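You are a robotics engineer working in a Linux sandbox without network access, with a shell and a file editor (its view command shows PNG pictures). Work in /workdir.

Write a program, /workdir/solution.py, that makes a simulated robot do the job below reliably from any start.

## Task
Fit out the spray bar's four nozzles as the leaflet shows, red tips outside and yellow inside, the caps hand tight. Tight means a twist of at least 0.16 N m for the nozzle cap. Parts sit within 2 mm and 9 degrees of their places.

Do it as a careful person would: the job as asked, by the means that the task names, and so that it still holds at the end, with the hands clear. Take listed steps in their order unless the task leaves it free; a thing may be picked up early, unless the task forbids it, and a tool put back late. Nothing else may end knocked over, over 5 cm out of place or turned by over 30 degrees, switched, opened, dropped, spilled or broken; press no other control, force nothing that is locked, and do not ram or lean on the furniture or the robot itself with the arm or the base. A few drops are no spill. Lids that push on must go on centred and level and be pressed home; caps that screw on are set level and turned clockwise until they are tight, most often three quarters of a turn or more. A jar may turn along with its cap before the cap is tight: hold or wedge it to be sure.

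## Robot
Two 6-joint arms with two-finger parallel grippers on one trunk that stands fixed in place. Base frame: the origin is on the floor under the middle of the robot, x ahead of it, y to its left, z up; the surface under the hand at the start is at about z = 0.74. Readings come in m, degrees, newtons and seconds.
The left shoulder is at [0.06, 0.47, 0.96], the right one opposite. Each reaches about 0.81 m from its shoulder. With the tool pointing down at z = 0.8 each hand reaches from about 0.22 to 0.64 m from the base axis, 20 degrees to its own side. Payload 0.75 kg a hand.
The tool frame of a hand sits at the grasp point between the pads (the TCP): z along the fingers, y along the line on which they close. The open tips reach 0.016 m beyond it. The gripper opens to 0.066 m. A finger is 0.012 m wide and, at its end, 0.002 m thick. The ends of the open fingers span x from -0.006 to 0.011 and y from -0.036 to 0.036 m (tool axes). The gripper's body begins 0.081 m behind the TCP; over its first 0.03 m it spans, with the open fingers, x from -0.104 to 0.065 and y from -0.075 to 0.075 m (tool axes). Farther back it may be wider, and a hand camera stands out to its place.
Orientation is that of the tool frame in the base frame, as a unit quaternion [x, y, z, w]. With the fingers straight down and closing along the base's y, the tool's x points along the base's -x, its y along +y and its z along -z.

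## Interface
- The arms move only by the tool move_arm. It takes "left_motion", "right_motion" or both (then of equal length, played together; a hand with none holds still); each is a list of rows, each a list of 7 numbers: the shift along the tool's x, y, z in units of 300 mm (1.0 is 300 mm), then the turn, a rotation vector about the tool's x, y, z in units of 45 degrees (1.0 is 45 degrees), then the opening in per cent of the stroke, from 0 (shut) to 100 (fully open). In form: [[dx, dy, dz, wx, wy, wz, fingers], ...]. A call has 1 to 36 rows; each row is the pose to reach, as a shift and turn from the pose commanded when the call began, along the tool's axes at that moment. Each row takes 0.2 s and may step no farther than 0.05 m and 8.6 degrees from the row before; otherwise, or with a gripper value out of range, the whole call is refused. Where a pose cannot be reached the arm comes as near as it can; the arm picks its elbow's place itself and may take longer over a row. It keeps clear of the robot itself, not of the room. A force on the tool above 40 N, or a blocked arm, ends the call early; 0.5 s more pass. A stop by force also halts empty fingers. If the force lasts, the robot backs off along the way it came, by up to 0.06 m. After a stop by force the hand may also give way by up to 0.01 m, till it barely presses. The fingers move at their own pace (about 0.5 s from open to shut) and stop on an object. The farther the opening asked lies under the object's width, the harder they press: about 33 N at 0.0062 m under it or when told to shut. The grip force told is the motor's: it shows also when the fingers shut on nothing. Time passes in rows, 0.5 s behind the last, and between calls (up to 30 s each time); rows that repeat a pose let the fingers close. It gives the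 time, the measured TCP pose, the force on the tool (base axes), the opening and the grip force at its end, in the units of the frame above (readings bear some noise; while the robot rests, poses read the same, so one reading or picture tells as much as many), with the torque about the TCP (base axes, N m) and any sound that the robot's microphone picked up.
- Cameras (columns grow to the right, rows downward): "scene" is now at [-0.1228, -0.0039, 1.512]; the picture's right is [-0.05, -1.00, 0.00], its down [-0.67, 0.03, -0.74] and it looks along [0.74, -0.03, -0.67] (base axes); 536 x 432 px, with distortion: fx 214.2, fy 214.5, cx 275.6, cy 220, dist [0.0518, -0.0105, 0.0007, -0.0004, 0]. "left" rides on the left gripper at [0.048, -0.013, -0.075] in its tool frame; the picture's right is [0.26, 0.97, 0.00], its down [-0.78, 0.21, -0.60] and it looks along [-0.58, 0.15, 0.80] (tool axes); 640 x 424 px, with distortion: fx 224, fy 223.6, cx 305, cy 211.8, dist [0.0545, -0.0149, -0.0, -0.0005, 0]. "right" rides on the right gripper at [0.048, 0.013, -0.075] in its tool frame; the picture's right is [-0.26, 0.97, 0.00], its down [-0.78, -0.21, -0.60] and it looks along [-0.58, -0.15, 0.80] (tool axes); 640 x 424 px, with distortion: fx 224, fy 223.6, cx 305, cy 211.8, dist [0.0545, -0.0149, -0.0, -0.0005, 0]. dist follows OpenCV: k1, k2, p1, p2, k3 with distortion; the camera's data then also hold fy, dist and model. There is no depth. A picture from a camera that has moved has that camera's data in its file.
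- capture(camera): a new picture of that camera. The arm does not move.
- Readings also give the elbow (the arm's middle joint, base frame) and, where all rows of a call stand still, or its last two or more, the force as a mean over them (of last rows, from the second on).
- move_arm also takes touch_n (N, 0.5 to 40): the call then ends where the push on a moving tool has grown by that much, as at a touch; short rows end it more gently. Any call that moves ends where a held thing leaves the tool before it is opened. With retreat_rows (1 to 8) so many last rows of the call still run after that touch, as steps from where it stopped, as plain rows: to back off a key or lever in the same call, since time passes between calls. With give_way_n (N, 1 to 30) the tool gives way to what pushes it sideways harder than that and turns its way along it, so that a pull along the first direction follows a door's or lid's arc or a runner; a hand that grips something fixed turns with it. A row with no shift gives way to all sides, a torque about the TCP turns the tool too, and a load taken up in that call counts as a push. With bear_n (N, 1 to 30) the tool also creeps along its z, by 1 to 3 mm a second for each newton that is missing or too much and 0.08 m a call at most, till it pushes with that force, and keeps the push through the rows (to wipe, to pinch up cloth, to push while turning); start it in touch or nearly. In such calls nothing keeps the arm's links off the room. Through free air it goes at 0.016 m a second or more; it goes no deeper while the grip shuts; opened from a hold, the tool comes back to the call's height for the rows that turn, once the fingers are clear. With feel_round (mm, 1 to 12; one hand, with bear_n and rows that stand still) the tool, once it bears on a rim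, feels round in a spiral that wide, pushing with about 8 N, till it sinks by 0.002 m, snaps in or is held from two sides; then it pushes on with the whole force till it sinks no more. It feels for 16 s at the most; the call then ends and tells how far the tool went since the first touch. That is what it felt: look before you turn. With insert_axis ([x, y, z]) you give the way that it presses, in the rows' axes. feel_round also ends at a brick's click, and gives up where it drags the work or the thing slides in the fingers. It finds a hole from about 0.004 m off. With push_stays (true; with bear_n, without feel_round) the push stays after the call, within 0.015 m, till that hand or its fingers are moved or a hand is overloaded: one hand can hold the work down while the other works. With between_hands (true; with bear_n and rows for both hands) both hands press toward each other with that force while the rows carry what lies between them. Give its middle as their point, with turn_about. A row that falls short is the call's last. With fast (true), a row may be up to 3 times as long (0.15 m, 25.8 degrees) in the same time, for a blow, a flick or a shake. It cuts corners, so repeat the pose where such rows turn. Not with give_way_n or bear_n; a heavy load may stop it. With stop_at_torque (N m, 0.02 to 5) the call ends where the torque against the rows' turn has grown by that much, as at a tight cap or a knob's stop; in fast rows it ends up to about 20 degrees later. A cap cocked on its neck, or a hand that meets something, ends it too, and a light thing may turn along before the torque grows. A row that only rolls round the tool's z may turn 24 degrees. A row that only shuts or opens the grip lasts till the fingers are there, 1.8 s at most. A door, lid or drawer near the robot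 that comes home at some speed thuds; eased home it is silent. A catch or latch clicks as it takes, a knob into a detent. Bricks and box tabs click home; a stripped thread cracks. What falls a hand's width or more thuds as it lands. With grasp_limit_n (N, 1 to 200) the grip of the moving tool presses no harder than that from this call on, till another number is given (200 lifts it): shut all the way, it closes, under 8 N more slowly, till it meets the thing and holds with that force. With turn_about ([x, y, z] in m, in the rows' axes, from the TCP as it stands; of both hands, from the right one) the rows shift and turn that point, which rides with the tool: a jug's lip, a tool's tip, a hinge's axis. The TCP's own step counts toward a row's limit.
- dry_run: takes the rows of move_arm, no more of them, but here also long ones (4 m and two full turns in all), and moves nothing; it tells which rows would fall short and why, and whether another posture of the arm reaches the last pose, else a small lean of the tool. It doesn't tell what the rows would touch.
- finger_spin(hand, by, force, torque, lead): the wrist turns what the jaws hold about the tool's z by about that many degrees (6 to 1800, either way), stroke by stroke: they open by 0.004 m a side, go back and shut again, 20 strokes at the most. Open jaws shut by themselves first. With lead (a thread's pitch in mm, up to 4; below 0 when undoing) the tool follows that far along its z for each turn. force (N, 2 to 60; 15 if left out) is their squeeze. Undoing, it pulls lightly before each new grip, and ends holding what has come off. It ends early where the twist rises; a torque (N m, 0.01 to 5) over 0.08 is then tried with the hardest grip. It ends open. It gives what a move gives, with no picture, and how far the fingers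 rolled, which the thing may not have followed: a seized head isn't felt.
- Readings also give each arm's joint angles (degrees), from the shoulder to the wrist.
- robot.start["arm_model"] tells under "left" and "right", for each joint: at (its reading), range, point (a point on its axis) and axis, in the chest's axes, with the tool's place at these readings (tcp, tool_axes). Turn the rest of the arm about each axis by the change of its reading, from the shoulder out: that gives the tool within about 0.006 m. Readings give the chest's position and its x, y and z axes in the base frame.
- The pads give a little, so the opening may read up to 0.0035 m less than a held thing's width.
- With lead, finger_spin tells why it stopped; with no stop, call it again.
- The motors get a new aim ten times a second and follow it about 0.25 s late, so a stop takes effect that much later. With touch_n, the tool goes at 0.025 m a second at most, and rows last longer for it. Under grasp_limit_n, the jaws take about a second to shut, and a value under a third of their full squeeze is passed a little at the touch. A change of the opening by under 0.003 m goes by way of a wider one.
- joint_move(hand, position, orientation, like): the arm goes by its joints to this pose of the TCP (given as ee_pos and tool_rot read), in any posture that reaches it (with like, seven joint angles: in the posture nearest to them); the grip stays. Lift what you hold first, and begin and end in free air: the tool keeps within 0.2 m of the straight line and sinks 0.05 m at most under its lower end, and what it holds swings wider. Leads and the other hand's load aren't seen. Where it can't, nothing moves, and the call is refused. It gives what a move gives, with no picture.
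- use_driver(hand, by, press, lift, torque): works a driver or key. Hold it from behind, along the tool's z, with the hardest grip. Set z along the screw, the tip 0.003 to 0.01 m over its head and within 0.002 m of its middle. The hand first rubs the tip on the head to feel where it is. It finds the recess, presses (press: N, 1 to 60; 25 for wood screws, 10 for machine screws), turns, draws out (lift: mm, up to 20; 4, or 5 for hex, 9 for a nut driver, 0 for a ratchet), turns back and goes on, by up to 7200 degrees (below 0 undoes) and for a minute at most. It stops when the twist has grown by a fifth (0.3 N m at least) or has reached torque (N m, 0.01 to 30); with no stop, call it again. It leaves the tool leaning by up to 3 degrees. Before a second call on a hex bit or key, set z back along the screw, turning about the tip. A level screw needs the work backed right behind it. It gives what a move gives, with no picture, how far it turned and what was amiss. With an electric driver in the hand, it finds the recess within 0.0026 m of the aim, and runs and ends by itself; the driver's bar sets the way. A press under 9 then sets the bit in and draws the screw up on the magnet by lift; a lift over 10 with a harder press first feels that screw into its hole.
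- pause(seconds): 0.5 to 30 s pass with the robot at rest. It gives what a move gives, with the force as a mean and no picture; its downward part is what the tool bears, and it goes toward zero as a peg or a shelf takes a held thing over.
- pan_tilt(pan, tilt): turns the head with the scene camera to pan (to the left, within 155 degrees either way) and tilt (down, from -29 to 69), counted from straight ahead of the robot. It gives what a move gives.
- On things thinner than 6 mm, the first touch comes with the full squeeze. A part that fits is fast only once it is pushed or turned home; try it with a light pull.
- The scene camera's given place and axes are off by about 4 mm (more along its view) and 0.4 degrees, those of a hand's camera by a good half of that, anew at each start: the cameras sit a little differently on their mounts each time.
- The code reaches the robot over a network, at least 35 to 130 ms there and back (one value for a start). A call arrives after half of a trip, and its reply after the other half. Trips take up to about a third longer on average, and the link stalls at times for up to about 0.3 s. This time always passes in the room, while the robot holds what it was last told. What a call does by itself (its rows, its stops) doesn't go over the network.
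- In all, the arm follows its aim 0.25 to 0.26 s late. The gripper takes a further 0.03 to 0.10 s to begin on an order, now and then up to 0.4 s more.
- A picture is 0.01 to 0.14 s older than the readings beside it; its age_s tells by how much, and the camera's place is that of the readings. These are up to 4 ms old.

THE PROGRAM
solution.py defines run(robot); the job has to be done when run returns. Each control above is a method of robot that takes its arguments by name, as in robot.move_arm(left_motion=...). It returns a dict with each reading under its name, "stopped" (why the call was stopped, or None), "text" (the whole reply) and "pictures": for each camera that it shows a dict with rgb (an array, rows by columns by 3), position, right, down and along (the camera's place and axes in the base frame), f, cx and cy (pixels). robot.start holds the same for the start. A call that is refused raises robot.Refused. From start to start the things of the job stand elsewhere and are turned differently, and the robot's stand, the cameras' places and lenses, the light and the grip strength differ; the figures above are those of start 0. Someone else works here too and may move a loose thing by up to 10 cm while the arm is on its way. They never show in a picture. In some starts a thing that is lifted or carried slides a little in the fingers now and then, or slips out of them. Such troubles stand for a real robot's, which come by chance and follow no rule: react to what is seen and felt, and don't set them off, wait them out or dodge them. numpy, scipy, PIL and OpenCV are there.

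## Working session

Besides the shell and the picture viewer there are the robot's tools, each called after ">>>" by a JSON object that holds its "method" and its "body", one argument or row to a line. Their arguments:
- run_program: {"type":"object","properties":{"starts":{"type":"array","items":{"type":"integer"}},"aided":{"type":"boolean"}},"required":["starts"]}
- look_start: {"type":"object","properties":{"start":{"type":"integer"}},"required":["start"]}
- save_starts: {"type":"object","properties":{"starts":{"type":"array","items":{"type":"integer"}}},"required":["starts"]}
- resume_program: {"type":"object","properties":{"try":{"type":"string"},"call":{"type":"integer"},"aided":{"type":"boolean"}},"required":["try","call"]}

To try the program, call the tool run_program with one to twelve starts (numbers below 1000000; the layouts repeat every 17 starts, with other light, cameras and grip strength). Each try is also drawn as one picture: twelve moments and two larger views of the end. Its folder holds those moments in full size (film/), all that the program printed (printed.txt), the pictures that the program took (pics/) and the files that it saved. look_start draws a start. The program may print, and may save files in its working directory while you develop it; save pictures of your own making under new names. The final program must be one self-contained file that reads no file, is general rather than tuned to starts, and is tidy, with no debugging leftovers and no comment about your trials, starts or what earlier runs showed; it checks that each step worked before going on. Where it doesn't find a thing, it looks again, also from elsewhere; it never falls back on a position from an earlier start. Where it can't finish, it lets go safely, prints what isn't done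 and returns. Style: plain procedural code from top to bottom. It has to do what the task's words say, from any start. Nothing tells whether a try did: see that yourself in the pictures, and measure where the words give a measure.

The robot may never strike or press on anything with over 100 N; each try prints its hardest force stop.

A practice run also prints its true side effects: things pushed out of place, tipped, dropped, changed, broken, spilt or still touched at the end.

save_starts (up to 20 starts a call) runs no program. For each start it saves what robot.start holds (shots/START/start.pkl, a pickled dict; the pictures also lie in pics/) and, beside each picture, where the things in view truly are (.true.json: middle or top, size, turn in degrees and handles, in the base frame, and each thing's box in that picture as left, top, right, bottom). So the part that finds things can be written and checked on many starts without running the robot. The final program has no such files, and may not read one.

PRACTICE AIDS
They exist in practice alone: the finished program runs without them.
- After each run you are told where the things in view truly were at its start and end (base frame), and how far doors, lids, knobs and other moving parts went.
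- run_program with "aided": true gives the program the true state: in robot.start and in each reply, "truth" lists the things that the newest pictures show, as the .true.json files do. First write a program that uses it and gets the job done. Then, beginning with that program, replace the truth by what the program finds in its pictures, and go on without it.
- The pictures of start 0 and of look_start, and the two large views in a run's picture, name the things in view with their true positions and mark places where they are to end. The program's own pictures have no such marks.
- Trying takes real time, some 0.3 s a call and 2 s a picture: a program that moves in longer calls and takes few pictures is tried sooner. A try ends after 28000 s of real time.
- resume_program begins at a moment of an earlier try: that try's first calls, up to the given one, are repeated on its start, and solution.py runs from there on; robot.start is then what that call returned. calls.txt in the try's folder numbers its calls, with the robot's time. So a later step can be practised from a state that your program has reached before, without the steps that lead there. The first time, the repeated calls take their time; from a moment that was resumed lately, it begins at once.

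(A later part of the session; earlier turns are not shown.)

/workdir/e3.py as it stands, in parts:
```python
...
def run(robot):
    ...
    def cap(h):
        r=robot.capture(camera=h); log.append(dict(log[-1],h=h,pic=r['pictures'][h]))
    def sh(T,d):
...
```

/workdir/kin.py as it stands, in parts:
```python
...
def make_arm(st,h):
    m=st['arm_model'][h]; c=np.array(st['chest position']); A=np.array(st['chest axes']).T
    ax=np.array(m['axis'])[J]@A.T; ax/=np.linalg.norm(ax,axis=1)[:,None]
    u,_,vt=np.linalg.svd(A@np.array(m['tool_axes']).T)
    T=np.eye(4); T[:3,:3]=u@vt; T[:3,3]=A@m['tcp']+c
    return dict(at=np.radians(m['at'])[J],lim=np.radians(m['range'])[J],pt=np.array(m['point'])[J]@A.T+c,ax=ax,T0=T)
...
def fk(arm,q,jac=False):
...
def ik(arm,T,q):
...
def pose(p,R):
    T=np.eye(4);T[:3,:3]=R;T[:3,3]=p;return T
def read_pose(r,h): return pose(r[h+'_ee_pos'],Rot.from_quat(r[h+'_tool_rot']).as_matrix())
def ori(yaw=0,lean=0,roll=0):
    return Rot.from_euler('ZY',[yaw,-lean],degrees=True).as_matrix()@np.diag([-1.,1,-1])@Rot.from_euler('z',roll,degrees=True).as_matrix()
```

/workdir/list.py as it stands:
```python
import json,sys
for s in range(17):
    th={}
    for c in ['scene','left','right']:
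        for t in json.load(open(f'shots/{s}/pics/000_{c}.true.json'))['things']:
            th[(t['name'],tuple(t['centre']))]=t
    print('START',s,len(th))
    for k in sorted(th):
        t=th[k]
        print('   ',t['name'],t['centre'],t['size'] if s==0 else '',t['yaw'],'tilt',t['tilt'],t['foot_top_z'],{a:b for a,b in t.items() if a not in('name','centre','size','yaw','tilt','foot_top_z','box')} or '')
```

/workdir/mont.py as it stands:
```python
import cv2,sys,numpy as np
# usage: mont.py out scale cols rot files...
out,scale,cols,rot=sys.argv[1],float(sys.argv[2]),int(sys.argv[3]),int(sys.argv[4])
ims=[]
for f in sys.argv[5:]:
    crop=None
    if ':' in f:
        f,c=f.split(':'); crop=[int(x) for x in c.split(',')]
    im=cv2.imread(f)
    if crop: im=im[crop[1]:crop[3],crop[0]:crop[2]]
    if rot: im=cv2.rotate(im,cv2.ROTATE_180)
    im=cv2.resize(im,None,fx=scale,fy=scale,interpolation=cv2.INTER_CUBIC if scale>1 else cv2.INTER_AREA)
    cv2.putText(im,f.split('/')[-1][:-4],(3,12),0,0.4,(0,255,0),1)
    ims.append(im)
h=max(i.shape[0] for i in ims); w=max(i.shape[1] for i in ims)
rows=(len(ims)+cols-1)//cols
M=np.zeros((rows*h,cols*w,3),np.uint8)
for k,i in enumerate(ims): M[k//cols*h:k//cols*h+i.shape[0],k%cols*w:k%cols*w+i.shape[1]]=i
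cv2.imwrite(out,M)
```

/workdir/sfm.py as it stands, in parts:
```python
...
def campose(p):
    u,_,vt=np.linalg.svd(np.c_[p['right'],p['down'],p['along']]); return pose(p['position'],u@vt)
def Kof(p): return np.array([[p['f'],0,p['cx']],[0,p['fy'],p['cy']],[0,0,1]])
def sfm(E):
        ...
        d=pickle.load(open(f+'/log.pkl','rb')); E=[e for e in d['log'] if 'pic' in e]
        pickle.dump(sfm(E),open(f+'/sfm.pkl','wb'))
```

```bash
cd /workdir && R=$(ls -d runs/*_start0 | tail -1); echo $R; python3 - $R <<'E'
import pickle,numpy as np,sys
from kin import *
np.set_printoptions(precision=2,suppress=True,linewidth=170)
d=pickle.load(open(sys.argv[1]+'/log.pkl','rb'))
st=d['st']; arms={h:make_arm(st,h) for h in ('left','right')}
for e in d['log']:
    h=e['h']
    if not e['tag'] or 'pic' in e: continue
    qr=np.radians(e['r'][h+'_joint angles'])[J]; T=read_pose(e['r'],h)
    qc,ok=ik(arms[h],e['cmd'],qr); qm,_=ik(arms[h],T,qr)
    print(e['tag'],np.round((T-e['cmd'])[:3,3]*1e3,1),np.degrees(qm-qc).round(1),e['r']['left_grip_width'] if e['tag']=='fing' else '')
E
P=$R/pics; python3 mont.py v/a.png 0.75 3 0 $(ls $P/*_left.png | tail -10) ; python3 mont.py v/b.png 1 2 1 $(ls $P/*_right.png | tail -3)
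```

```text
runs/006_start0
a [-2.6  3.3 -2. ] [ 0.1 -0.4  0.9 -0.8  0.1  0.6] 
zero [-2.   2.9 -2. ] [ 0.1 -0.3  0.7 -0.9  0.   0.6] 
zero [-1.9  2.8 -2. ] [ 0.1 -0.2  0.7 -0.9  0.   0.6] 
zero [-1.8  2.7 -1.9] [ 0.1 -0.2  0.6 -0.9  0.1  0.7] 
zero [-1.7  2.6 -1.9] [ 0.1 -0.2  0.6 -0.9  0.1  0.7] 
zero [-1.6  2.6 -1.8] [ 0.1 -0.1  0.4 -0.8  0.3  0.6] 
pause [-1.5  2.4 -2. ] [ 0.  -0.2  0.6 -0.7  0.   0.4] 
pause [-1.4  2.3 -2. ] [ 0.1 -0.1  0.5 -0.7  0.   0.4] 
pause [-1.2  2.2 -2. ] [ 0.1 -0.1  0.5 -0.9 -0.   0.7] 
zero5 [-1.1  2.2 -2. ] [ 0.1 -0.1  0.5 -0.9 -0.   0.6] 
zero5 [-1.   2.1 -2. ] [ 0.1 -0.1  0.4 -0.9 -0.   0.7] 
zero5 [-0.8  2.1 -2. ] [ 0.1 -0.1  0.4 -0.9  0.   0.6] 
grip [-1.   1.8 -2. ] [ 0.1 -0.1  0.4 -0.8 -0.   0.5] 
grip [-1.1  1.7 -2. ] [ 0.1 -0.1  0.5 -0.6 -0.1  0.4] 
grip [-1.5  2.2 -2.5] [ 0.1 -0.   0.4 -0.8  0.3  0.6] 
tiny [-1.7  1.9 -2.5] [ 0.1 -0.   0.4 -0.7  0.2  0.5] 
tiny [-1.6  1.9 -2.5] [ 0.1 -0.   0.4 -0.6  0.2  0.5] 
tiny [-1.6  1.9 -2.5] [ 0.1 -0.   0.4 -0.6  0.2  0.5] 
tiny [-1.5  1.9 -2.5] [ 0.1  0.   0.3 -0.6  0.2  0.5] 
tiny [-1.5  1.8 -2.5] [ 0.1  0.   0.3 -0.6  0.2  0.5] 
tiny [-1.5  1.7 -2.5] [ 0.1  0.1  0.2 -0.6  0.4  0.4] 
down [-1.5  1.8 -1. ] [ 0.1 -0.1  0.2 -0.6  0.5  0.3] 
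down [-1.3  1.7  0. ] [ 0.1 -0.2  0.1 -0.6  0.6  0.3] 
down [-0.9  1.3  0.6] [ 0.1 -0.1 -0.1 -0.6  0.7  0.4] 
down [-0.3  0.7  1.7] [ 0.1 -0.2 -0.2 -0.5  0.6  0.2] 
down [0.1 0.3 2.2] [ 0.1 -0.1 -0.2 -0.6  0.6  0.3] 
down [0.4 0.1 3.6] [ 0.  -0.2 -0.4 -0.4  0.7  0.1] 
down [ 0.9 -0.1  4.8] [ 0.  -0.3 -0.5 -0.5  0.8  0.3] 
down [ 1.  -0.5  4. ] [ 0.1 -0.1 -0.7 -0.4  0.9  0.3] 
touch [ 1.2 -0.4  3.9] [ 0.  -0.1 -0.5 -0.3  0.7  0.1] 
touch [ 1.4 -0.6  3.7] [ 0.  -0.  -0.8 -0.4  0.9  0.1] 
touch [ 1.3 -0.7  4.5] [ 0.  -0.1 -0.8 -0.4  1.   0.1] 
touch [ 1.8 -0.9  5. ] [ 0.  -0.2 -0.7 -0.4  0.7  0.2] 
touch [ 1.1 -0.5  5.5] [ 0.  -0.3 -0.5 -0.4  0.7  0.2] 
touch [ 1.4 -0.6  5.4] [ 0.  -0.3 -0.6 -0.4  0.7  0.2] 
touch [ 1.4 -0.6  5.9] [ 0.  -0.3 -0.6 -0.4  0.8  0.2] 
touch [ 1.6 -0.7  5.1] [ 0.  -0.2 -0.6 -0.4  0.7  0.2] 
down4 [ 1.7 -0.6  5. ] [ 0.  -0.2 -0.6 -0.4  0.7  0.2] 
down4 [ 1.8 -0.6  5.3] [-0.  -0.2 -0.6 -0.4  0.7  0.2] 
down4 [ 1.2 -0.1  3.1] [ 0.  -0.1 -0.6 -0.5  0.8  0.3] 
down4 [ 1.8 -0.4  4.5] [ 0.  -0.2 -0.5 -0.6  0.5  0.2] 
down4 [1.8 0.  5.6] [-0.  -0.4 -0.4 -0.6  0.6  0.1] 
down4 [1.5 0.1 5.1] [ 0.  -0.4 -0.3 -0.6  0.4  0.2] 
dither [ 0.3  1.8 -4.4] [-0.   0.4 -0.1 -0.7  0.3  0.5] 
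dither [-2.5  1.7 -7.2] [ 0.1  0.6  0.  -0.4  0.7  0.3] 
dither [-0.6  1.6 -7. ] [-0.1  0.7 -0.1 -0.1  0.2 -0.3] 
dither [-2.   2.5 -7.7] [ 0.   0.5  0.3 -0.4  0.2  0.1] 
dither [ 0.6  3.1 -5.3] [-0.2  0.4  0.2 -0.5  0.  -0.3] 
dither [ 0.2  1.2 -5.2] [-0.1  0.6 -0.3 -0.2  0.4  0.1] 
updown [1.  0.6 0.6] [-0.   0.1 -0.4 -0.3  0.5  0.2] 
updown [1.3 0.5 1.4] [-0.1  0.  -0.4 -0.2  0.4  0.1] 
updown [1.6 0.2 2.2] [-0.1  0.  -0.5 -0.3  0.4  0.2] 
updown [1.  0.6 1.1] [-0.1  0.  -0.3 -0.2  0.4 -0. ] 
updown [1.7 0.4 2.3] [-0.1  0.  -0.5 -0.2  0.5 -0. ] 
updown [0.9 0.8 1.1] [-0.1 -0.  -0.2 -0.2  0.3 -0. ] 
fing [1.  2.6 0.1] [ 0.1 -0.3  0.5 -0.9 -0.1 -0.1] 0.0659
fing [0.8 2.3 0.1] [ 0.1 -0.2  0.3 -0.9  0.   0.1] 0.046
fing [0.5 1.9 0. ] [ 0.  -0.2  0.4 -0.6 -0.1  0.1] 0.031
fing [0.3 2.2 0.5] [ 0.1 -0.1  0.1 -0.7  0.3  0.1] 0.015
fing [1.1 1.  0.5] [ 0.1 -0.1  0.1 -0.8 -0.1  0.2] 0.0
```

View /workdir/v/a.png

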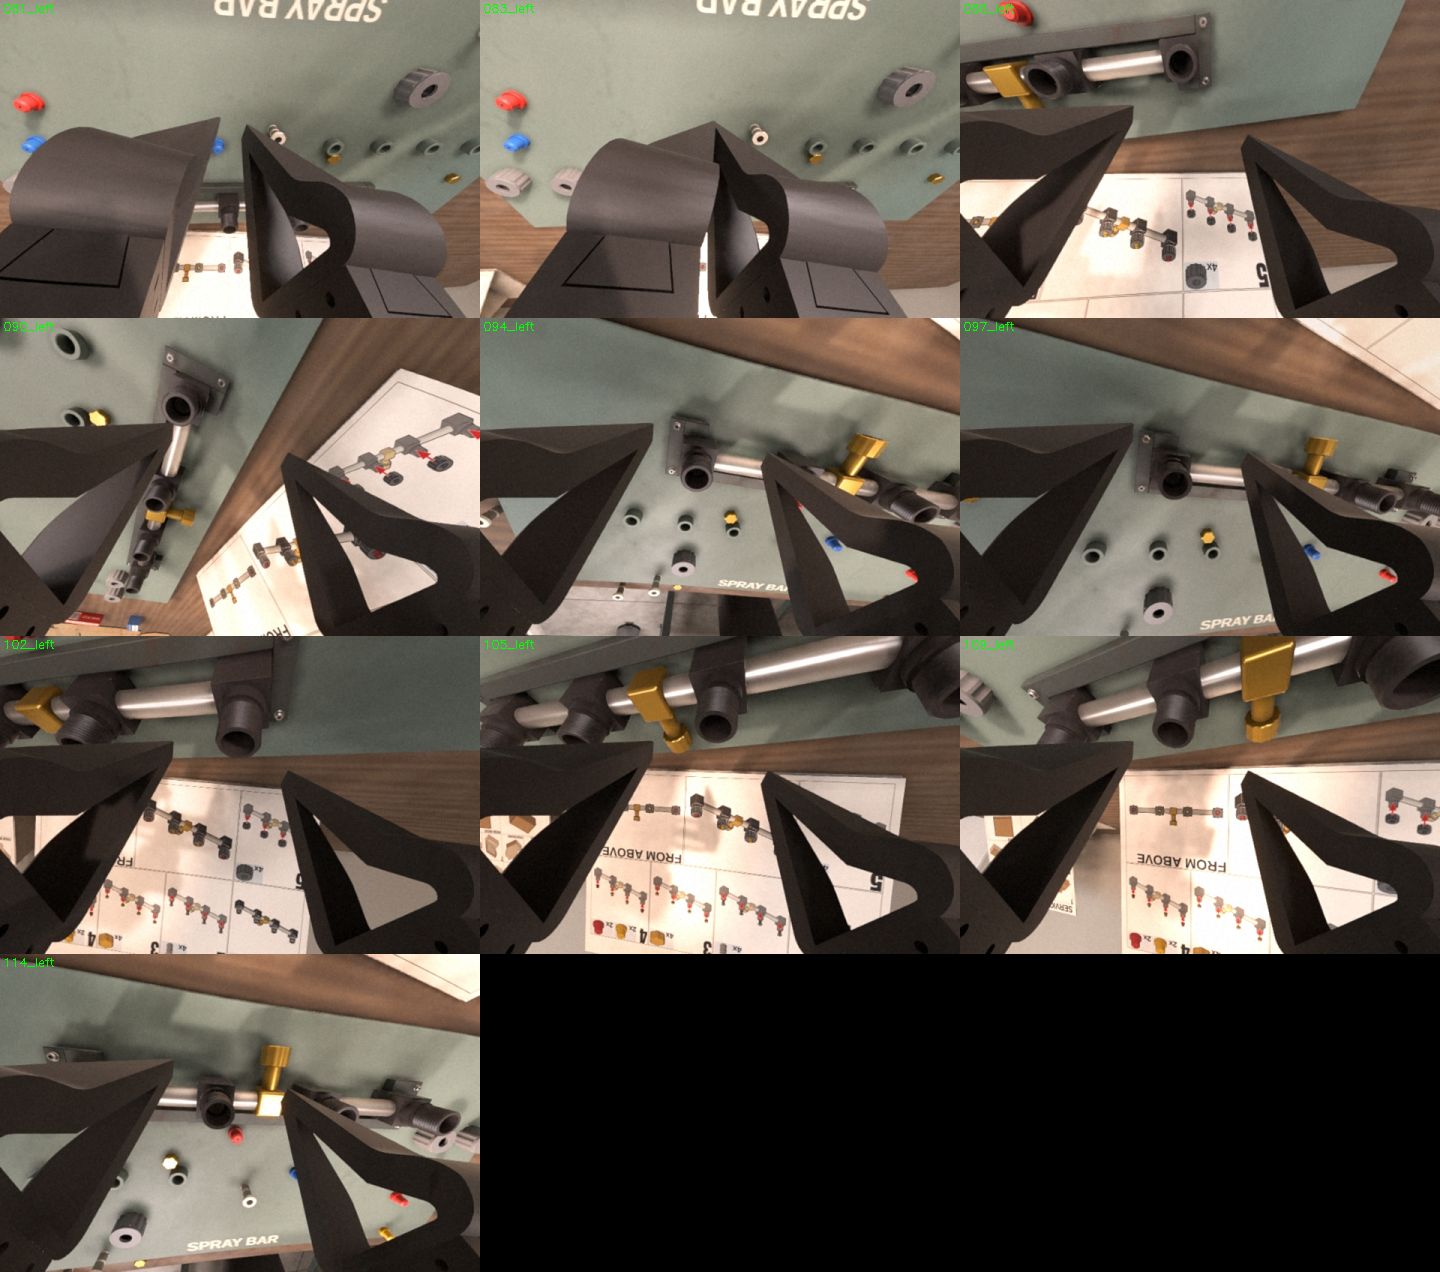

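View /workdir/v/b.png

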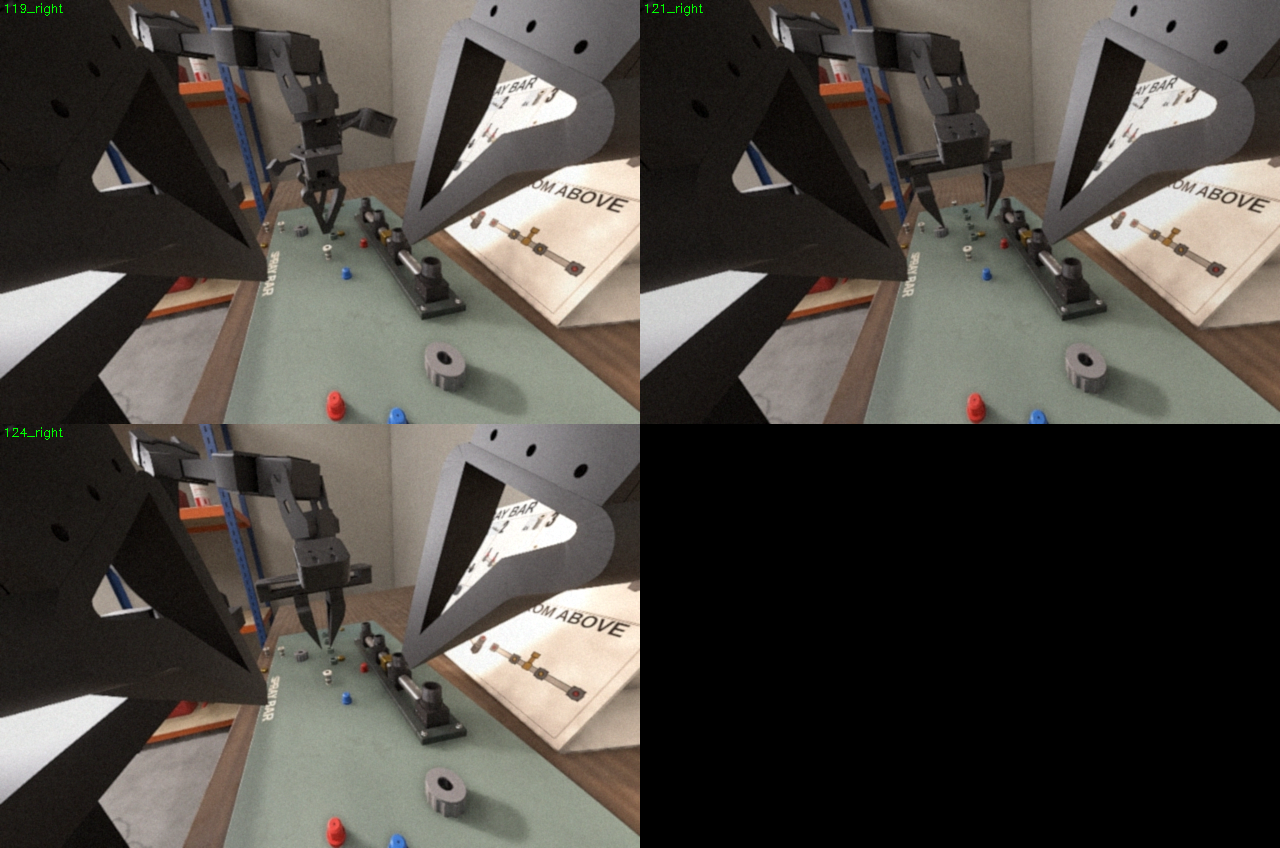

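```bash
cd /workdir
export OMP_NUM_THREADS=1; cat > geo0.py <<'E'
import pickle,numpy as np,cv2
from kin import *
from sfm import campose,Kof
from scipy.optimize import least_squares
np.set_printoptions(precision=2,suppress=True,linewidth=170)
f='runs/005_start0'
d=pickle.load(open(f+'/log.pkl','rb')); st=d['st']; arms={h:make_arm(st,h) for h in ('left','right')}
E=[e for e in d['log'] if 'pic' in e]
E2=[e for e in pickle.load(open('runs/006_start0/log.pkl','rb'))['log'] if 'pic' in e]
C,X,cnt,_=pickle.load(open(f+'/sfm.pkl','rb'))
M={h:np.linalg.inv(arms[h]['T0'])@campose(st['pictures'][h]) for h in arms}
for e in E+E2:
    h=e['h']; e['q'],_=ik(arms[h],campose(e['pic'])@np.linalg.inv(M[h]),np.radians(e['r'][h+'_joint angles'])[J])
def cam(x,e):
    a=x[7:].reshape(2,-1)[int(e['h']=='right')]
    return fk(arms[e['h']],e['q']+np.radians(a[:6]))@pose(a[6:9]/1e3,np.eye(3))@M[e['h']]
def G(x,i):
    G=C[i].copy(); G[:3,3]=(G[:3,3]-[.4,0,.9])*(1+x[6]/100); return pose(x[:3]/1e3+[.4,0,.9],Rot.from_rotvec(x[3:6],degrees=True).as_matrix())@G
def res(x):
    out=[]
    for i in range(len(E)):
        if cnt[i]<50: continue
        T=cam(x,E[i]);g=G(x,i)
        out.append(np.r_[(g[:3,3]-T[:3,3])*1e3,3*Rot.from_matrix(g[:3,:3]@T[:3,:3].T).as_rotvec(degrees=True)])
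    return np.r_[np.ravel(out),x*0.1]
x=least_squares(res,np.zeros(25),max_nfev=5).x; print(x)
for e in E+E2: e['C']=cam(x,e)
pickle.dump(E+E2,open('geo_views.pkl','wb'))
def rect(e,z,x0,x1,y0,y1,s):
    xs=np.arange(x1,x0,-s); ys=np.arange(y1,y0,-s)
    P=np.stack([*np.meshgrid(xs,ys,indexing='ij'),np.full((len(xs),len(ys)),z)],-1).reshape(-1,3)/1e3+[.455,.11,.754]
    pc=(P-e['C'][:3,3])@e['C'][:3,:3]
    uv=cv2.projectPoints(pc,np.zeros(3),np.zeros(3),Kof(e['pic']),e['pic']['dist'])[0].reshape(len(xs),len(ys),2).astype(np.float32)
    im=cv2.remap(e['pic']['rgb'][:,:,::-1],uv,None,cv2.INTER_CUBIC); im=(255*(im/255.)**0.7).astype(np.uint8)
    st=10 if s<0.4 else 50
    for v in range(int(np.ceil(y0/st))*st,y1,st):
        cv2.line(im,(int((y1-v)/s),0),(int((y1-v)/s),8),(0,255,255)); cv2.putText(im,str(v),(int((y1-v)/s)-10,20),0,0.3,(0,255,255))
    for v in range(int(np.ceil(x0/st))*st,x1,st):
        cv2.line(im,(0,int((x1-v)/s)),(8,int((x1-v)/s)),(0,255,255)); cv2.putText(im,str(v),(10,int((x1-v)/s)+3),0,0.3,(0,255,255))
    return im
cv2.imwrite('v/a.png',np.vstack([rect(E2[0],55,50,150,-160,160,.25),rect(E2[0],6,30,150,-160,160,.25),rect(E2[8],55,50,130,-60,260,.25),rect(E2[8],11,-40,30,-60,260,.25)]))
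E
python3 geo0.py
```

```text
[-3.67 -2.89 -1.73 -0.64  0.71  0.13 -0.47  0.88  0.53 -0.22 -1.97  1.33  4.17 -1.85  0.11  2.83  0.43  0.29 -0.2  -1.65  1.46 -1.98  0.25  3.11 -3.32]
```

View /workdir/v/a.png

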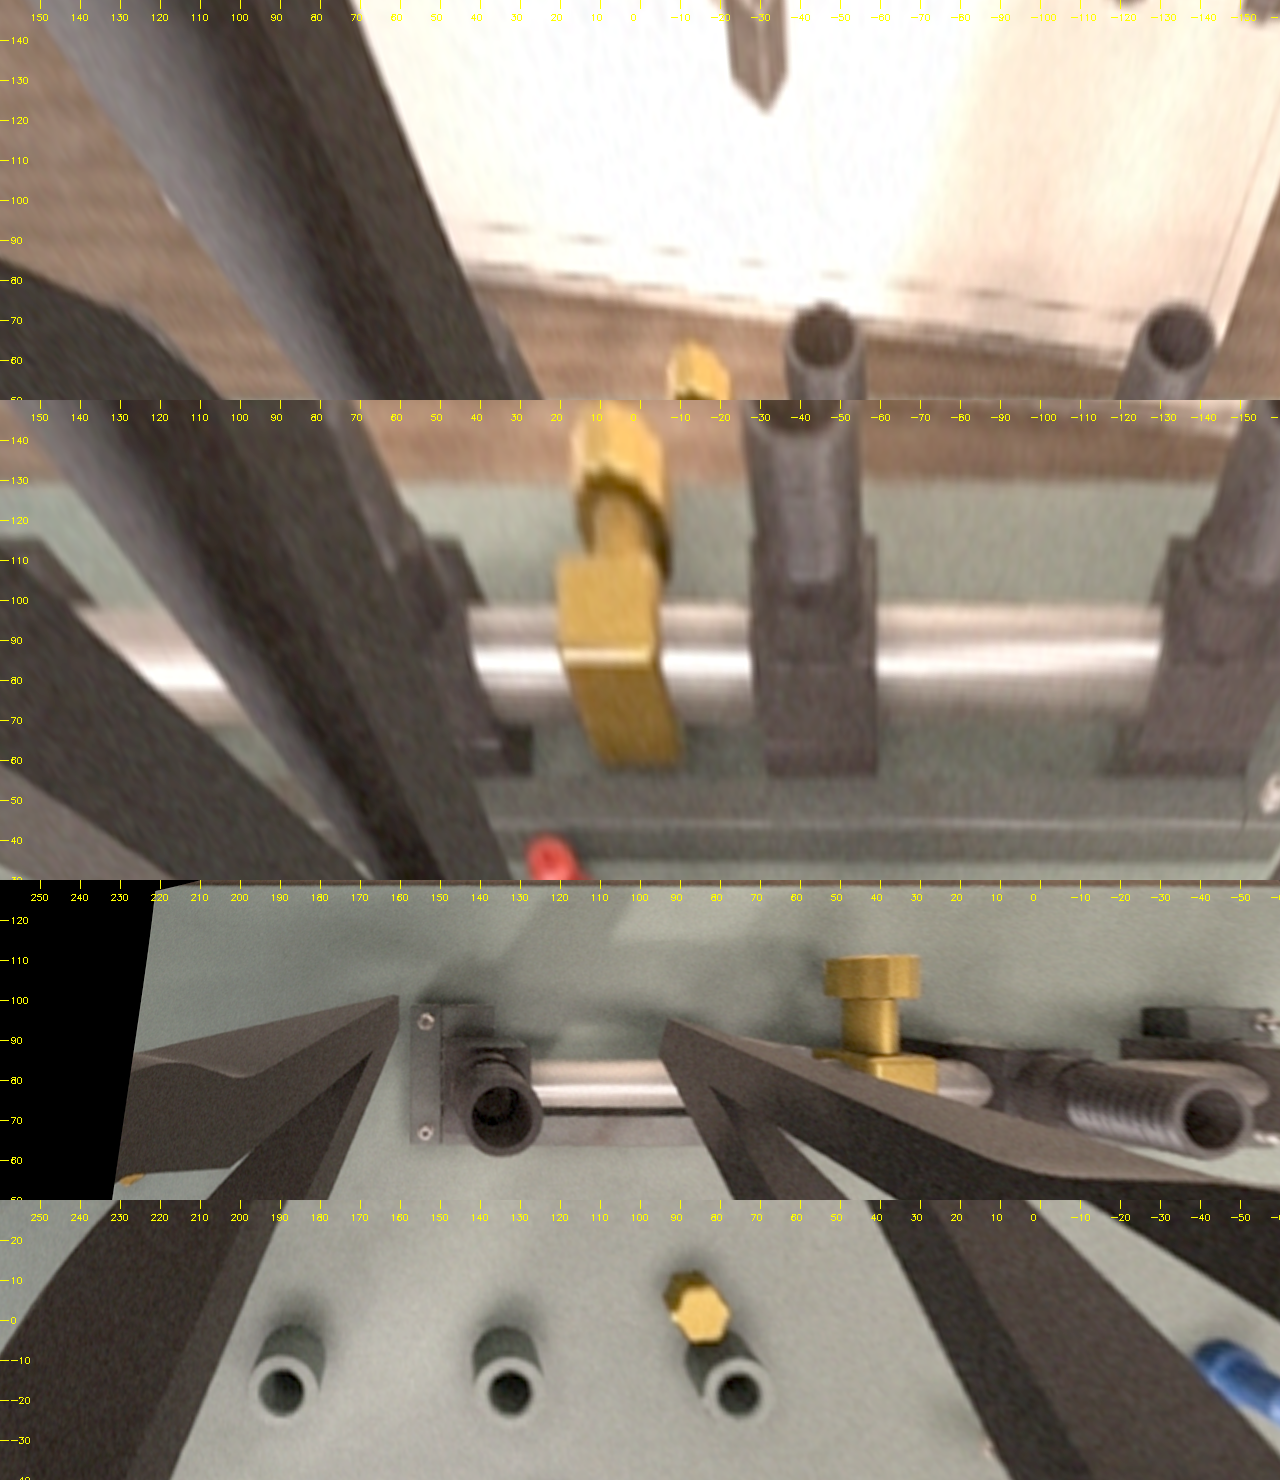

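```bash
cd /workdir && python3 - <<'E'
import cv2,numpy as np
P='runs/006_start0/pics/'
def c(f,x,y,w,h,s):
    im=cv2.imread(f)[y:y+h,x:x+w]; im=cv2.resize(im,None,fx=s,fy=s,interpolation=cv2.INTER_CUBIC)
    return np.clip(255*(im/170.)**0.8,0,255).astype(np.uint8)
a=np.hstack([c(P+'124_right.png',370,220,107,107,4),c(P+'088_left.png',245,15,107,107,4),c(P+'090_left.png',205,35,107,107,4)])
b=np.hstack([c(P+'094_left.png',245,125,107,107,4),c(P+'109_left.png',70,0,214,107,4)])
d=c('runs/003_start0/pics/015_left.png',250,85,321,120,4)
cv2.imwrite('v/a.png',np.vstack([a,b,d]))
E
```

```text
[ WARN:0@0.041] global loadsave.cpp:275 findDecoder imread_('runs/006_start0/pics/088_left.png'): can't open/read file: check file path/integrity
Traceback (most recent call last):
  File "<stdin>", line 6, in <module>
  File "<stdin>", line 4, in c
TypeError: 'NoneType' object is not subscriptable
```

View /workdir/v/a.png

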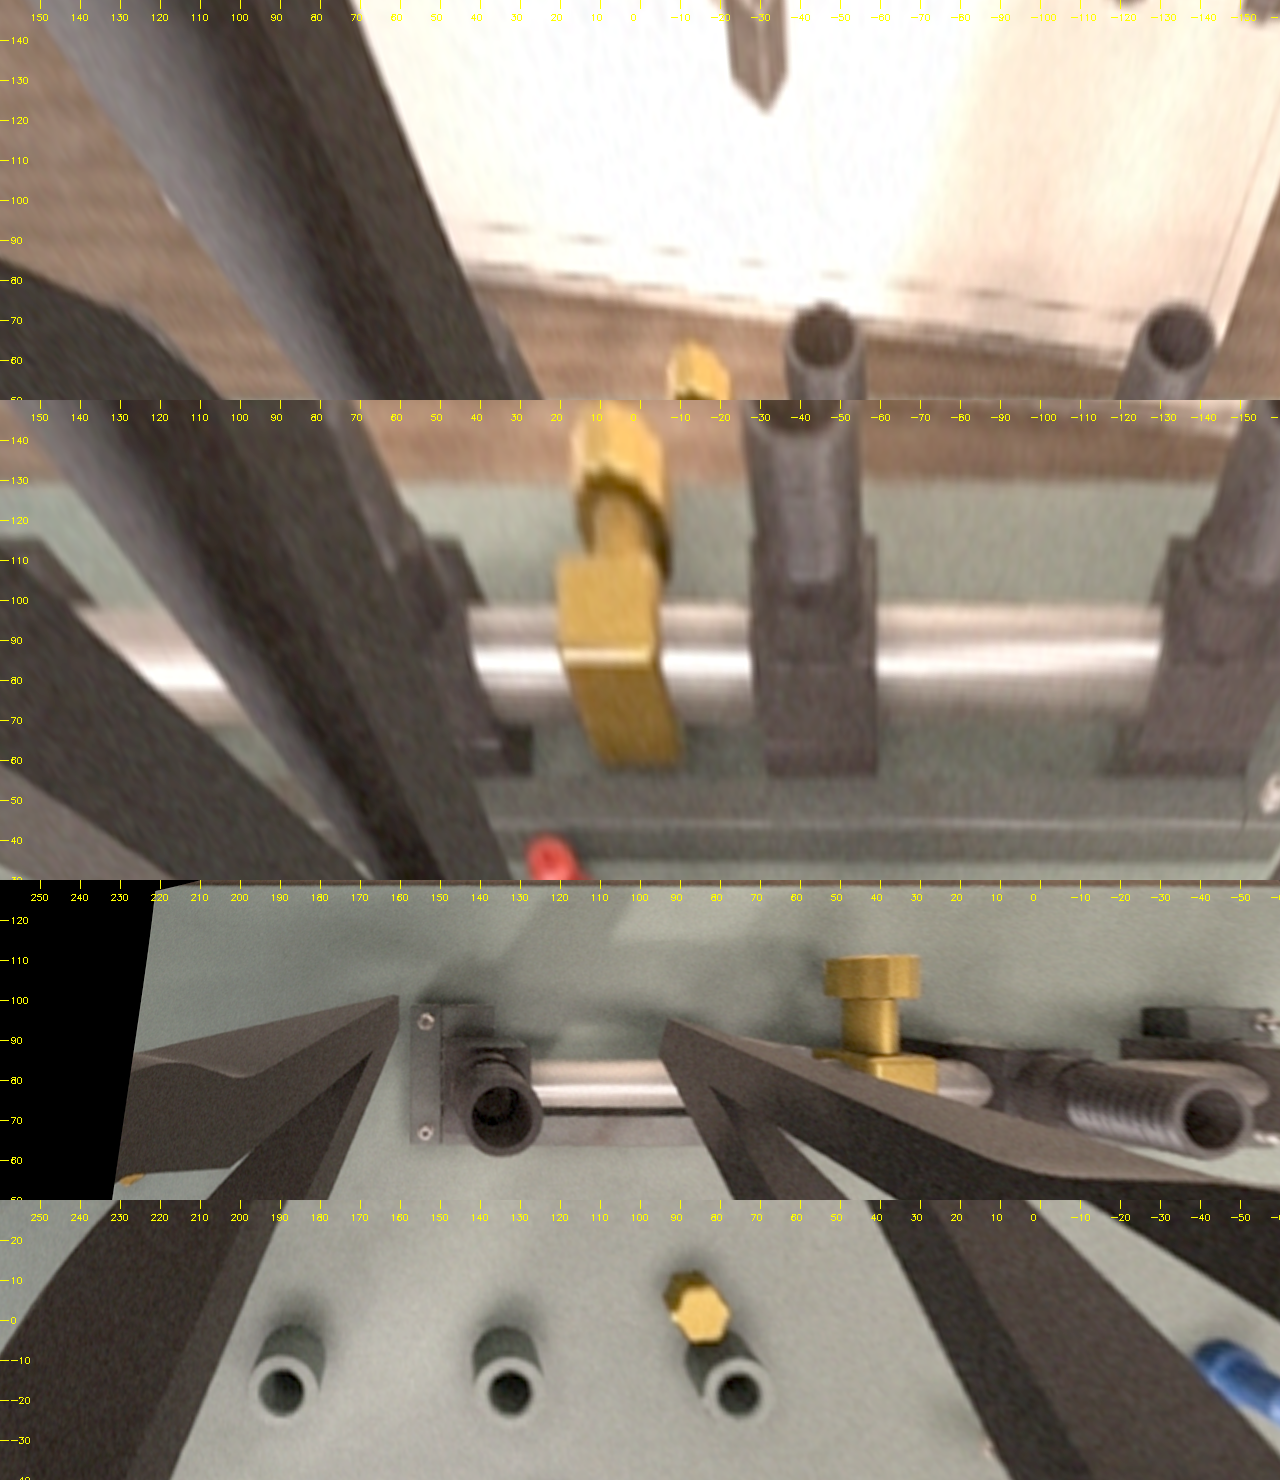

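```bash
cd /workdir && rm v/a.png; python3 - <<'E'
import cv2,numpy as np
P='runs/006_start0/pics/'
def c(f,x,y,w,h,s):
    im=cv2.imread(f)[y:y+h,x:x+w]; im=cv2.resize(im,None,fx=s,fy=s,interpolation=cv2.INTER_CUBIC)
    return np.clip(255*(im/170.)**0.8,0,255).astype(np.uint8)
a=np.hstack([c(P+'124_right.png',160,105,107,107,4)[::-1,::-1],c(P+'086_left.png',245,15,107,107,4),c(P+'090_left.png',205,35,107,107,4)])
b=np.hstack([c(P+'094_left.png',245,125,107,107,4),c(P+'109_left.png',70,0,214,107,4)])
d=c('runs/003_start0/pics/015_left.png',250,85,321,120,4)
cv2.imwrite('v/a.png',np.vstack([a,b,d]))
E
```

```text
(no output)
```

View /workdir/v/a.png

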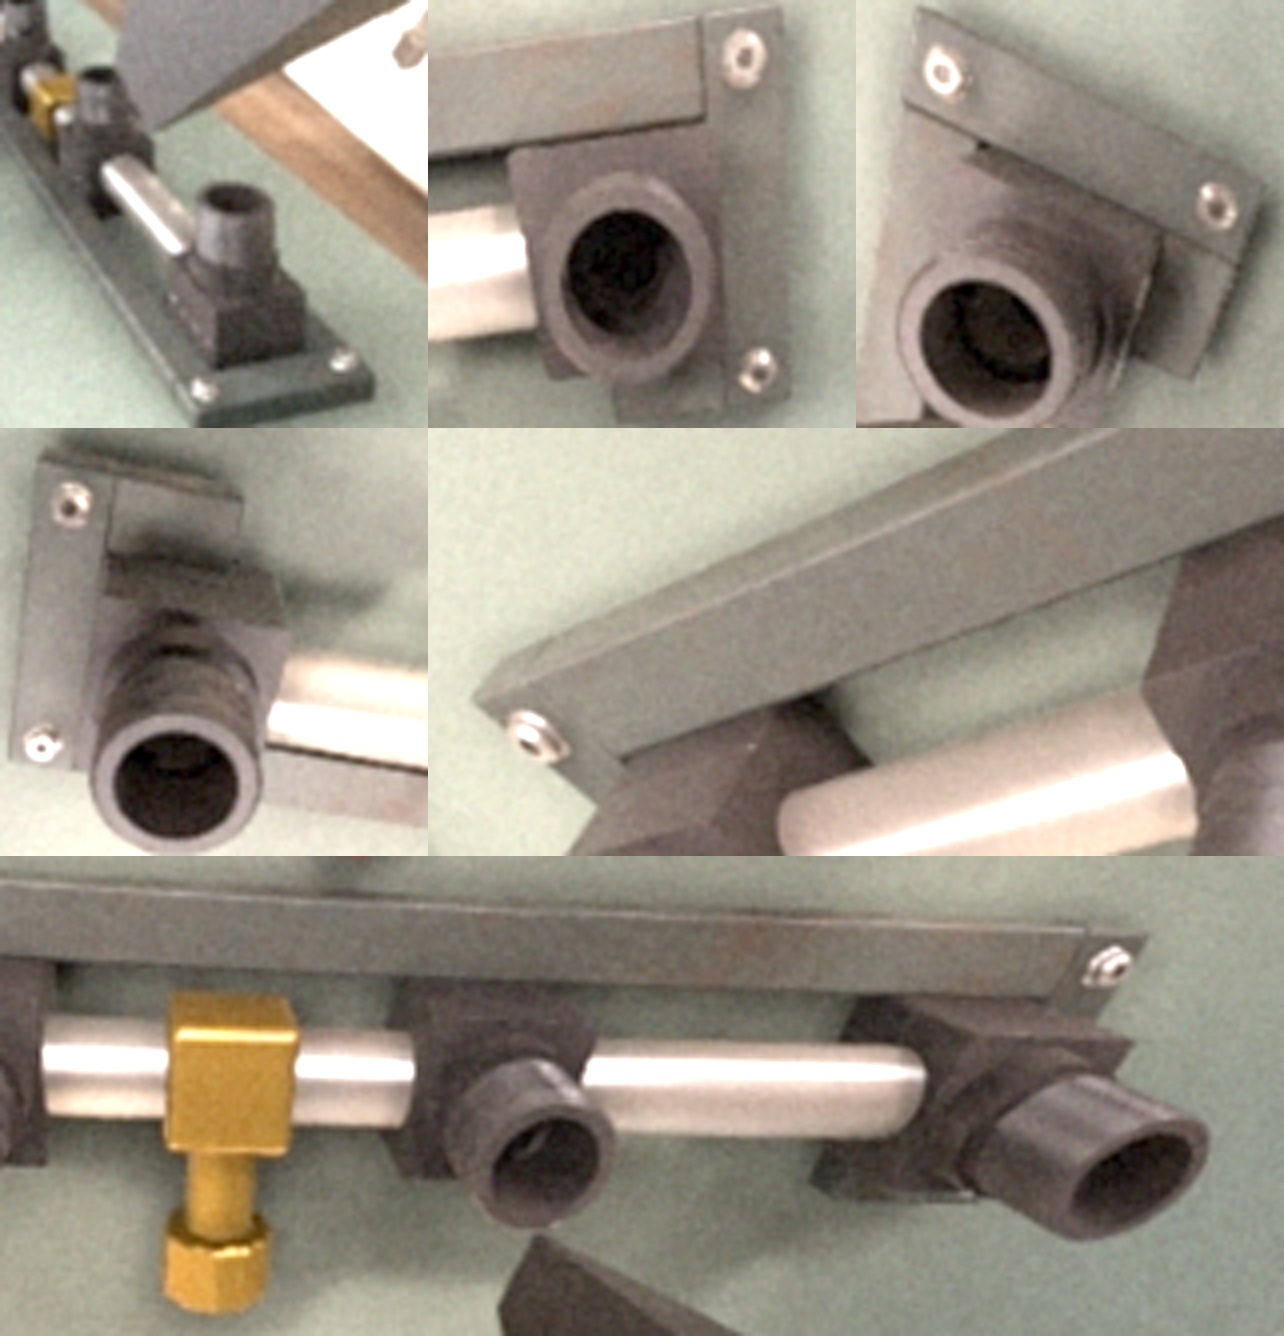

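```bash
cd /workdir && python3 - <<'E'
import cv2,numpy as np,pickle
E=pickle.load(open('geo_views.pkl','rb'))[48:]
def c(im,x,y,w,h,s,st):
    im=cv2.resize(im[y:y+h,x:x+w,::-1],None,fx=s,fy=s,interpolation=cv2.INTER_CUBIC)
    im=np.clip(255*(im/170.)**0.7,0,255).astype(np.uint8)
    for u in range(-(-x//st)*st,x+w,st):
        cv2.putText(im,str(u),(int((u-x+.5)*s)-10,10),0,0.35,(0,0,255))
        for v in range(-(-y//st)*st,y+h,st): cv2.circle(im,(int((u-x+.5)*s),int((v-y+.5)*s)),1,(0,0,255),-1)
    for v in range(-(-y//st)*st,y+h,st): cv2.putText(im,str(v),(0,int((v-y+.5)*s)+4),0,0.35,(0,0,255))
    return im
a=c(E[1]['pic']['rgb'],0,120,640,304,2,40)
b=np.hstack([c(E[0]['pic']['rgb'],180,130,64,80,5,10),c(E[0]['pic']['rgb'],366,170,64,80,5,10),c(E[3]['pic']['rgb'],246,146,128,80,5,10)])
cv2.imwrite('v/a.png',np.vstack([a,b]))
E
```

```text
(no output)
```

View /workdir/v/a.png

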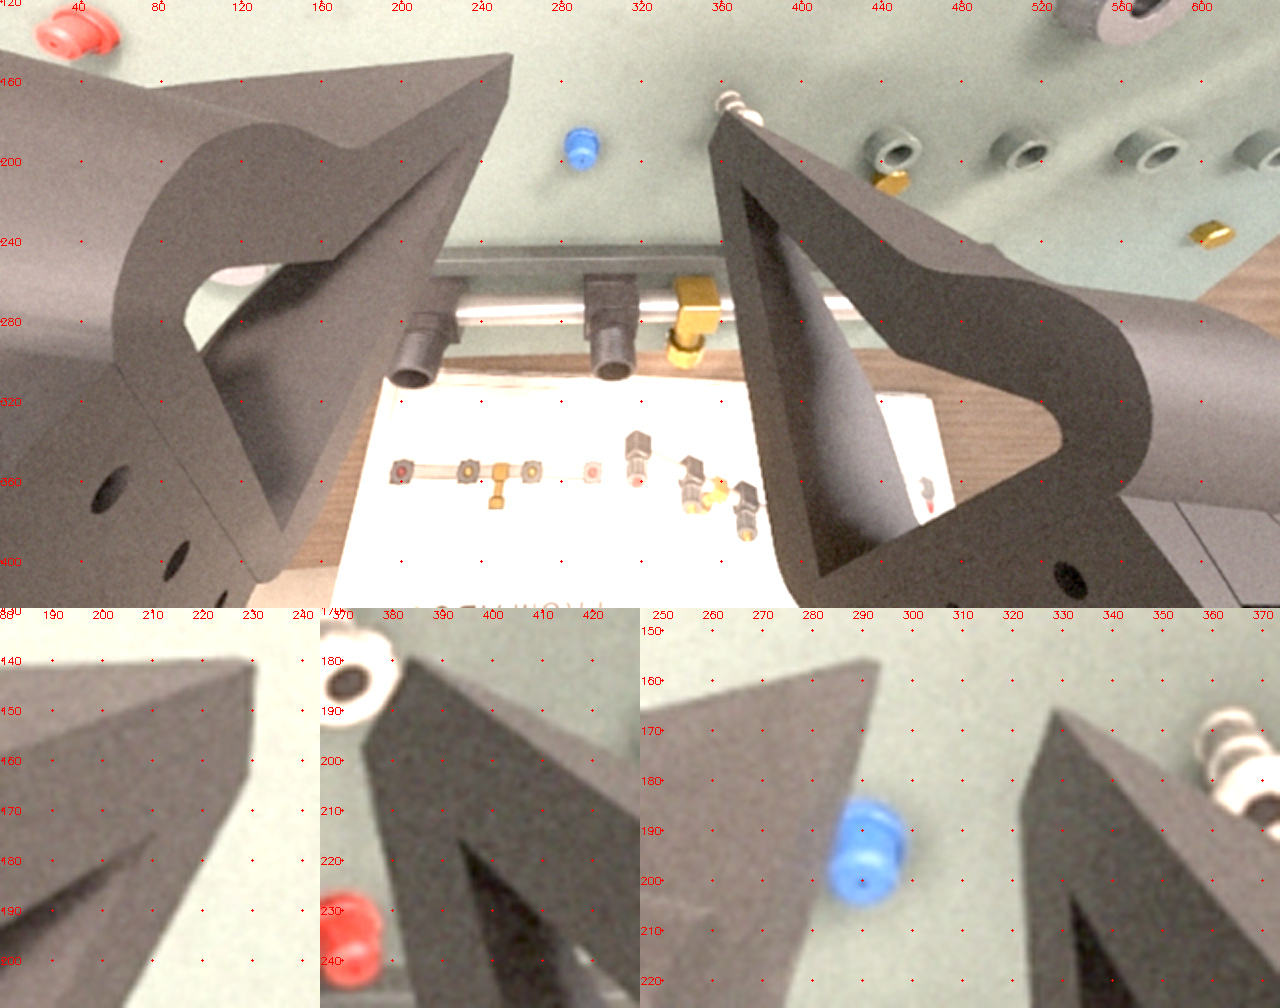

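```bash
cd /workdir && python3 - <<'E'
import cv2,numpy as np,pickle
from kin import *
from sfm import campose,Kof
np.set_printoptions(precision=2,suppress=True,linewidth=170)
st=pickle.load(open('shots/0/start.pkl','rb')); p=st['pictures']['left']
M=np.linalg.inv(make_arm(st,'left')['T0'])@campose(p)
from scipy.optimize import least_squares
def pr(X,off):
    pc=(X/1e3-M[:3,3]-off/1e3)@M[:3,:3]
    return cv2.projectPoints(pc[None],np.zeros(3),np.zeros(3),Kof(p),p['dist'])[0].ravel()
O={'A':[(-65.9,230.3,140.3),(65.9,382.5,179.5),(-15,293.3,156.5),(15,328.3,166),(-46,255.5,146.5)],
'B':[(-65.9,229.7,162.5),(65.9,374,196.5),(15,321.5,184),(-46,253,168),(46,354,191)],
'knee':[(-46,73,163),(46,495,242)],'far':[(-46,141,404),(46,388,400)],'archin':[(-46,165,249),(46,448,297)],'win':[(-46,140,386),(46,409,407)],'arch':[(-46,56,300),(46,558,368)],'dip':[(-46,178,193),(46,458,253)],'apex':[(-65.9,211,174),(65.9,392.5,215),(15,331.5,202)]}
def res(x):
    return np.concatenate([pr(x[1+3*i:4+3*i]*[1,np.sign(w),1]+[0,w/2,0],np.array([0,x[0],0]))-[u,v] for i,k in enumerate(O) for w,u,v in O[k]]+[[100*x[2]]])
r=least_squares(res,np.zeros(1+3*len(O)),loss='soft_l1')
print(r.x[0]); 
for i,k in enumerate(O): print(k,r.x[1+3*i:4+3*i])
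print(r.fun)
Ms=[]
for s in range(17):
    st=pickle.load(open(f'shots/{s}/start.pkl','rb'))
    Ms.append([np.linalg.inv(make_arm(st,h)['T0'])@campose(st['pictures'][h]) for h in('left','right')])
np.set_printoptions(precision=4); print(np.mean(Ms,0)[:,:3],np.std(Ms,0)[0,:3])
E
```

```text
-0.7852723564904108
A [10.15  0.   12.93]
B [ 0.94 -0.08 12.67]
knee [ 11.04  35.97 -24.52]
far [-30.18   9.38 -57.77]
archin [ 12.06   6.15 -46.32]
win [-15.27   7.14 -58.6 ]
arch [ 20.97   7.86 -62.01]
dip [ 20.63   5.84 -40.8 ]
apex [ 3.8   1.85 -4.6 ]
[ 0.2   0.38  0.69 -0.59  0.31  0.28 -0.23 -0.6   0.48  0.73 -0.46 -0.32 -0.05 -0.25 -0.08  0.04  0.33 -0.06 -0.19  0.59  0.16 -1.1  -0.22  9.6   0.05 -1.64 -0.09 19.68
  0.03 -0.18 -0.04  0.22  0.03 -0.46 -0.05  0.58 -0.07  0.74  0.12 -1.54 -0.13  0.83  0.16 -1.21 -0.47  0.27 -0.02  0.04 -0.35 -0.58  0.03]
[[[ 0.2559 -0.7758 -0.5768  0.0477]
  [ 0.9667  0.2053  0.1527 -0.0125]
  [-0.0001 -0.5967  0.8025 -0.0752]]

 [[-0.2561 -0.7758 -0.5767  0.0478]
  [ 0.9666 -0.2056 -0.1528  0.0125]
  [-0.     -0.5966  0.8025 -0.0738]]] [[0.0007 0.0005 0.0007 0.0009]
 [0.0002 0.0006 0.0007 0.0009]
 [0.0007 0.0007 0.0005 0.0002]]
```

```bash
cd /workdir && cat > e4.py <<'E'
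import pickle,time,os
def run(robot):
    st = robot.start
    np.set_printoptions(precision=2,suppress=True,linewidth=170)
    arms={h:make_arm(st,h) for h in ('left','right')}
    cmd={h:read_pose(st,h) for h in arms}
    log=[]
    def path(h,Ts,g=100,tag='',**kw):
        rows=[]
        for T in Ts:
            D=np.linalg.inv(cmd[h])@T
            rows.append([float(x) for x in np.r_[D[:3,3]/0.3,Rot.from_matrix(D[:3,:3]).as_rotvec(degrees=True)/45,g]])
        r=robot.move_arm(**{h+'_motion':rows},**kw)
        cmd[h]=Ts[-1].copy()
        log.append(dict(h=h,cmd=cmd[h].copy(),r=r,tag=tag))
        if r['stopped']: print(tag,r['stopped'])
        return r
    def go(h,T,g=100,tag='',n=1,**kw):
        D=np.linalg.inv(cmd[h])@T
        d=D[:3,3]; w=Rot.from_matrix(D[:3,:3]).as_rotvec()
        n=int(max(n,np.ceil(np.linalg.norm(d)/0.04),np.ceil(np.linalg.norm(w)/0.14)))
        return path(h,[cmd[h]@pose(d*k/n,Rot.from_rotvec(w*k/n).as_matrix()) for k in range(1,n+1)],g,tag,**kw)
    def sh(T,d):
        T=T.copy(); T[:3,3]+=np.array(d)/1e3; return T
    h='left'
    go('right',pose([0.3,-0.35,1.0],ori()))
    go(h,pose([0.45,0.2,0.95],ori(-25,15,80)))
    T=pose([0.52,0.08,0.87],ori(-55,30,180)); go(h,T,tag='a')
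    for k in range(1,16): go(h,T@pose([0,0,0],Rot.from_euler('z',-0.15*k,degrees=True).as_matrix()),tag='roll')
    T=cmd[h]
    for k in list(range(1,13))+list(range(11,-6,-1)): go(h,sh(T,[0.2*k,0.2*k,0]),tag='tang')
    T=cmd[h]
    for k in list(range(1,13))+list(range(11,-6,-1)): go(h,sh(T,[0.35*k,-0.35*k,0]),tag='rad')
    q0,_=ik(arms[h],cmd[h],np.radians(log[-1]['r'][h+'_joint angles'])[J])
    for k in list(range(1,11))+list(range(9,-6,-1)): go(h,fk(arms[h],q0+np.radians([0,0,0,0,0.12*k,0])),tag='q5')
    pickle.dump(dict(st=st,log=log),open('log.pkl','wb'))
E
cat kin.py e4.py > solution.py
```

```text
(no output)
```

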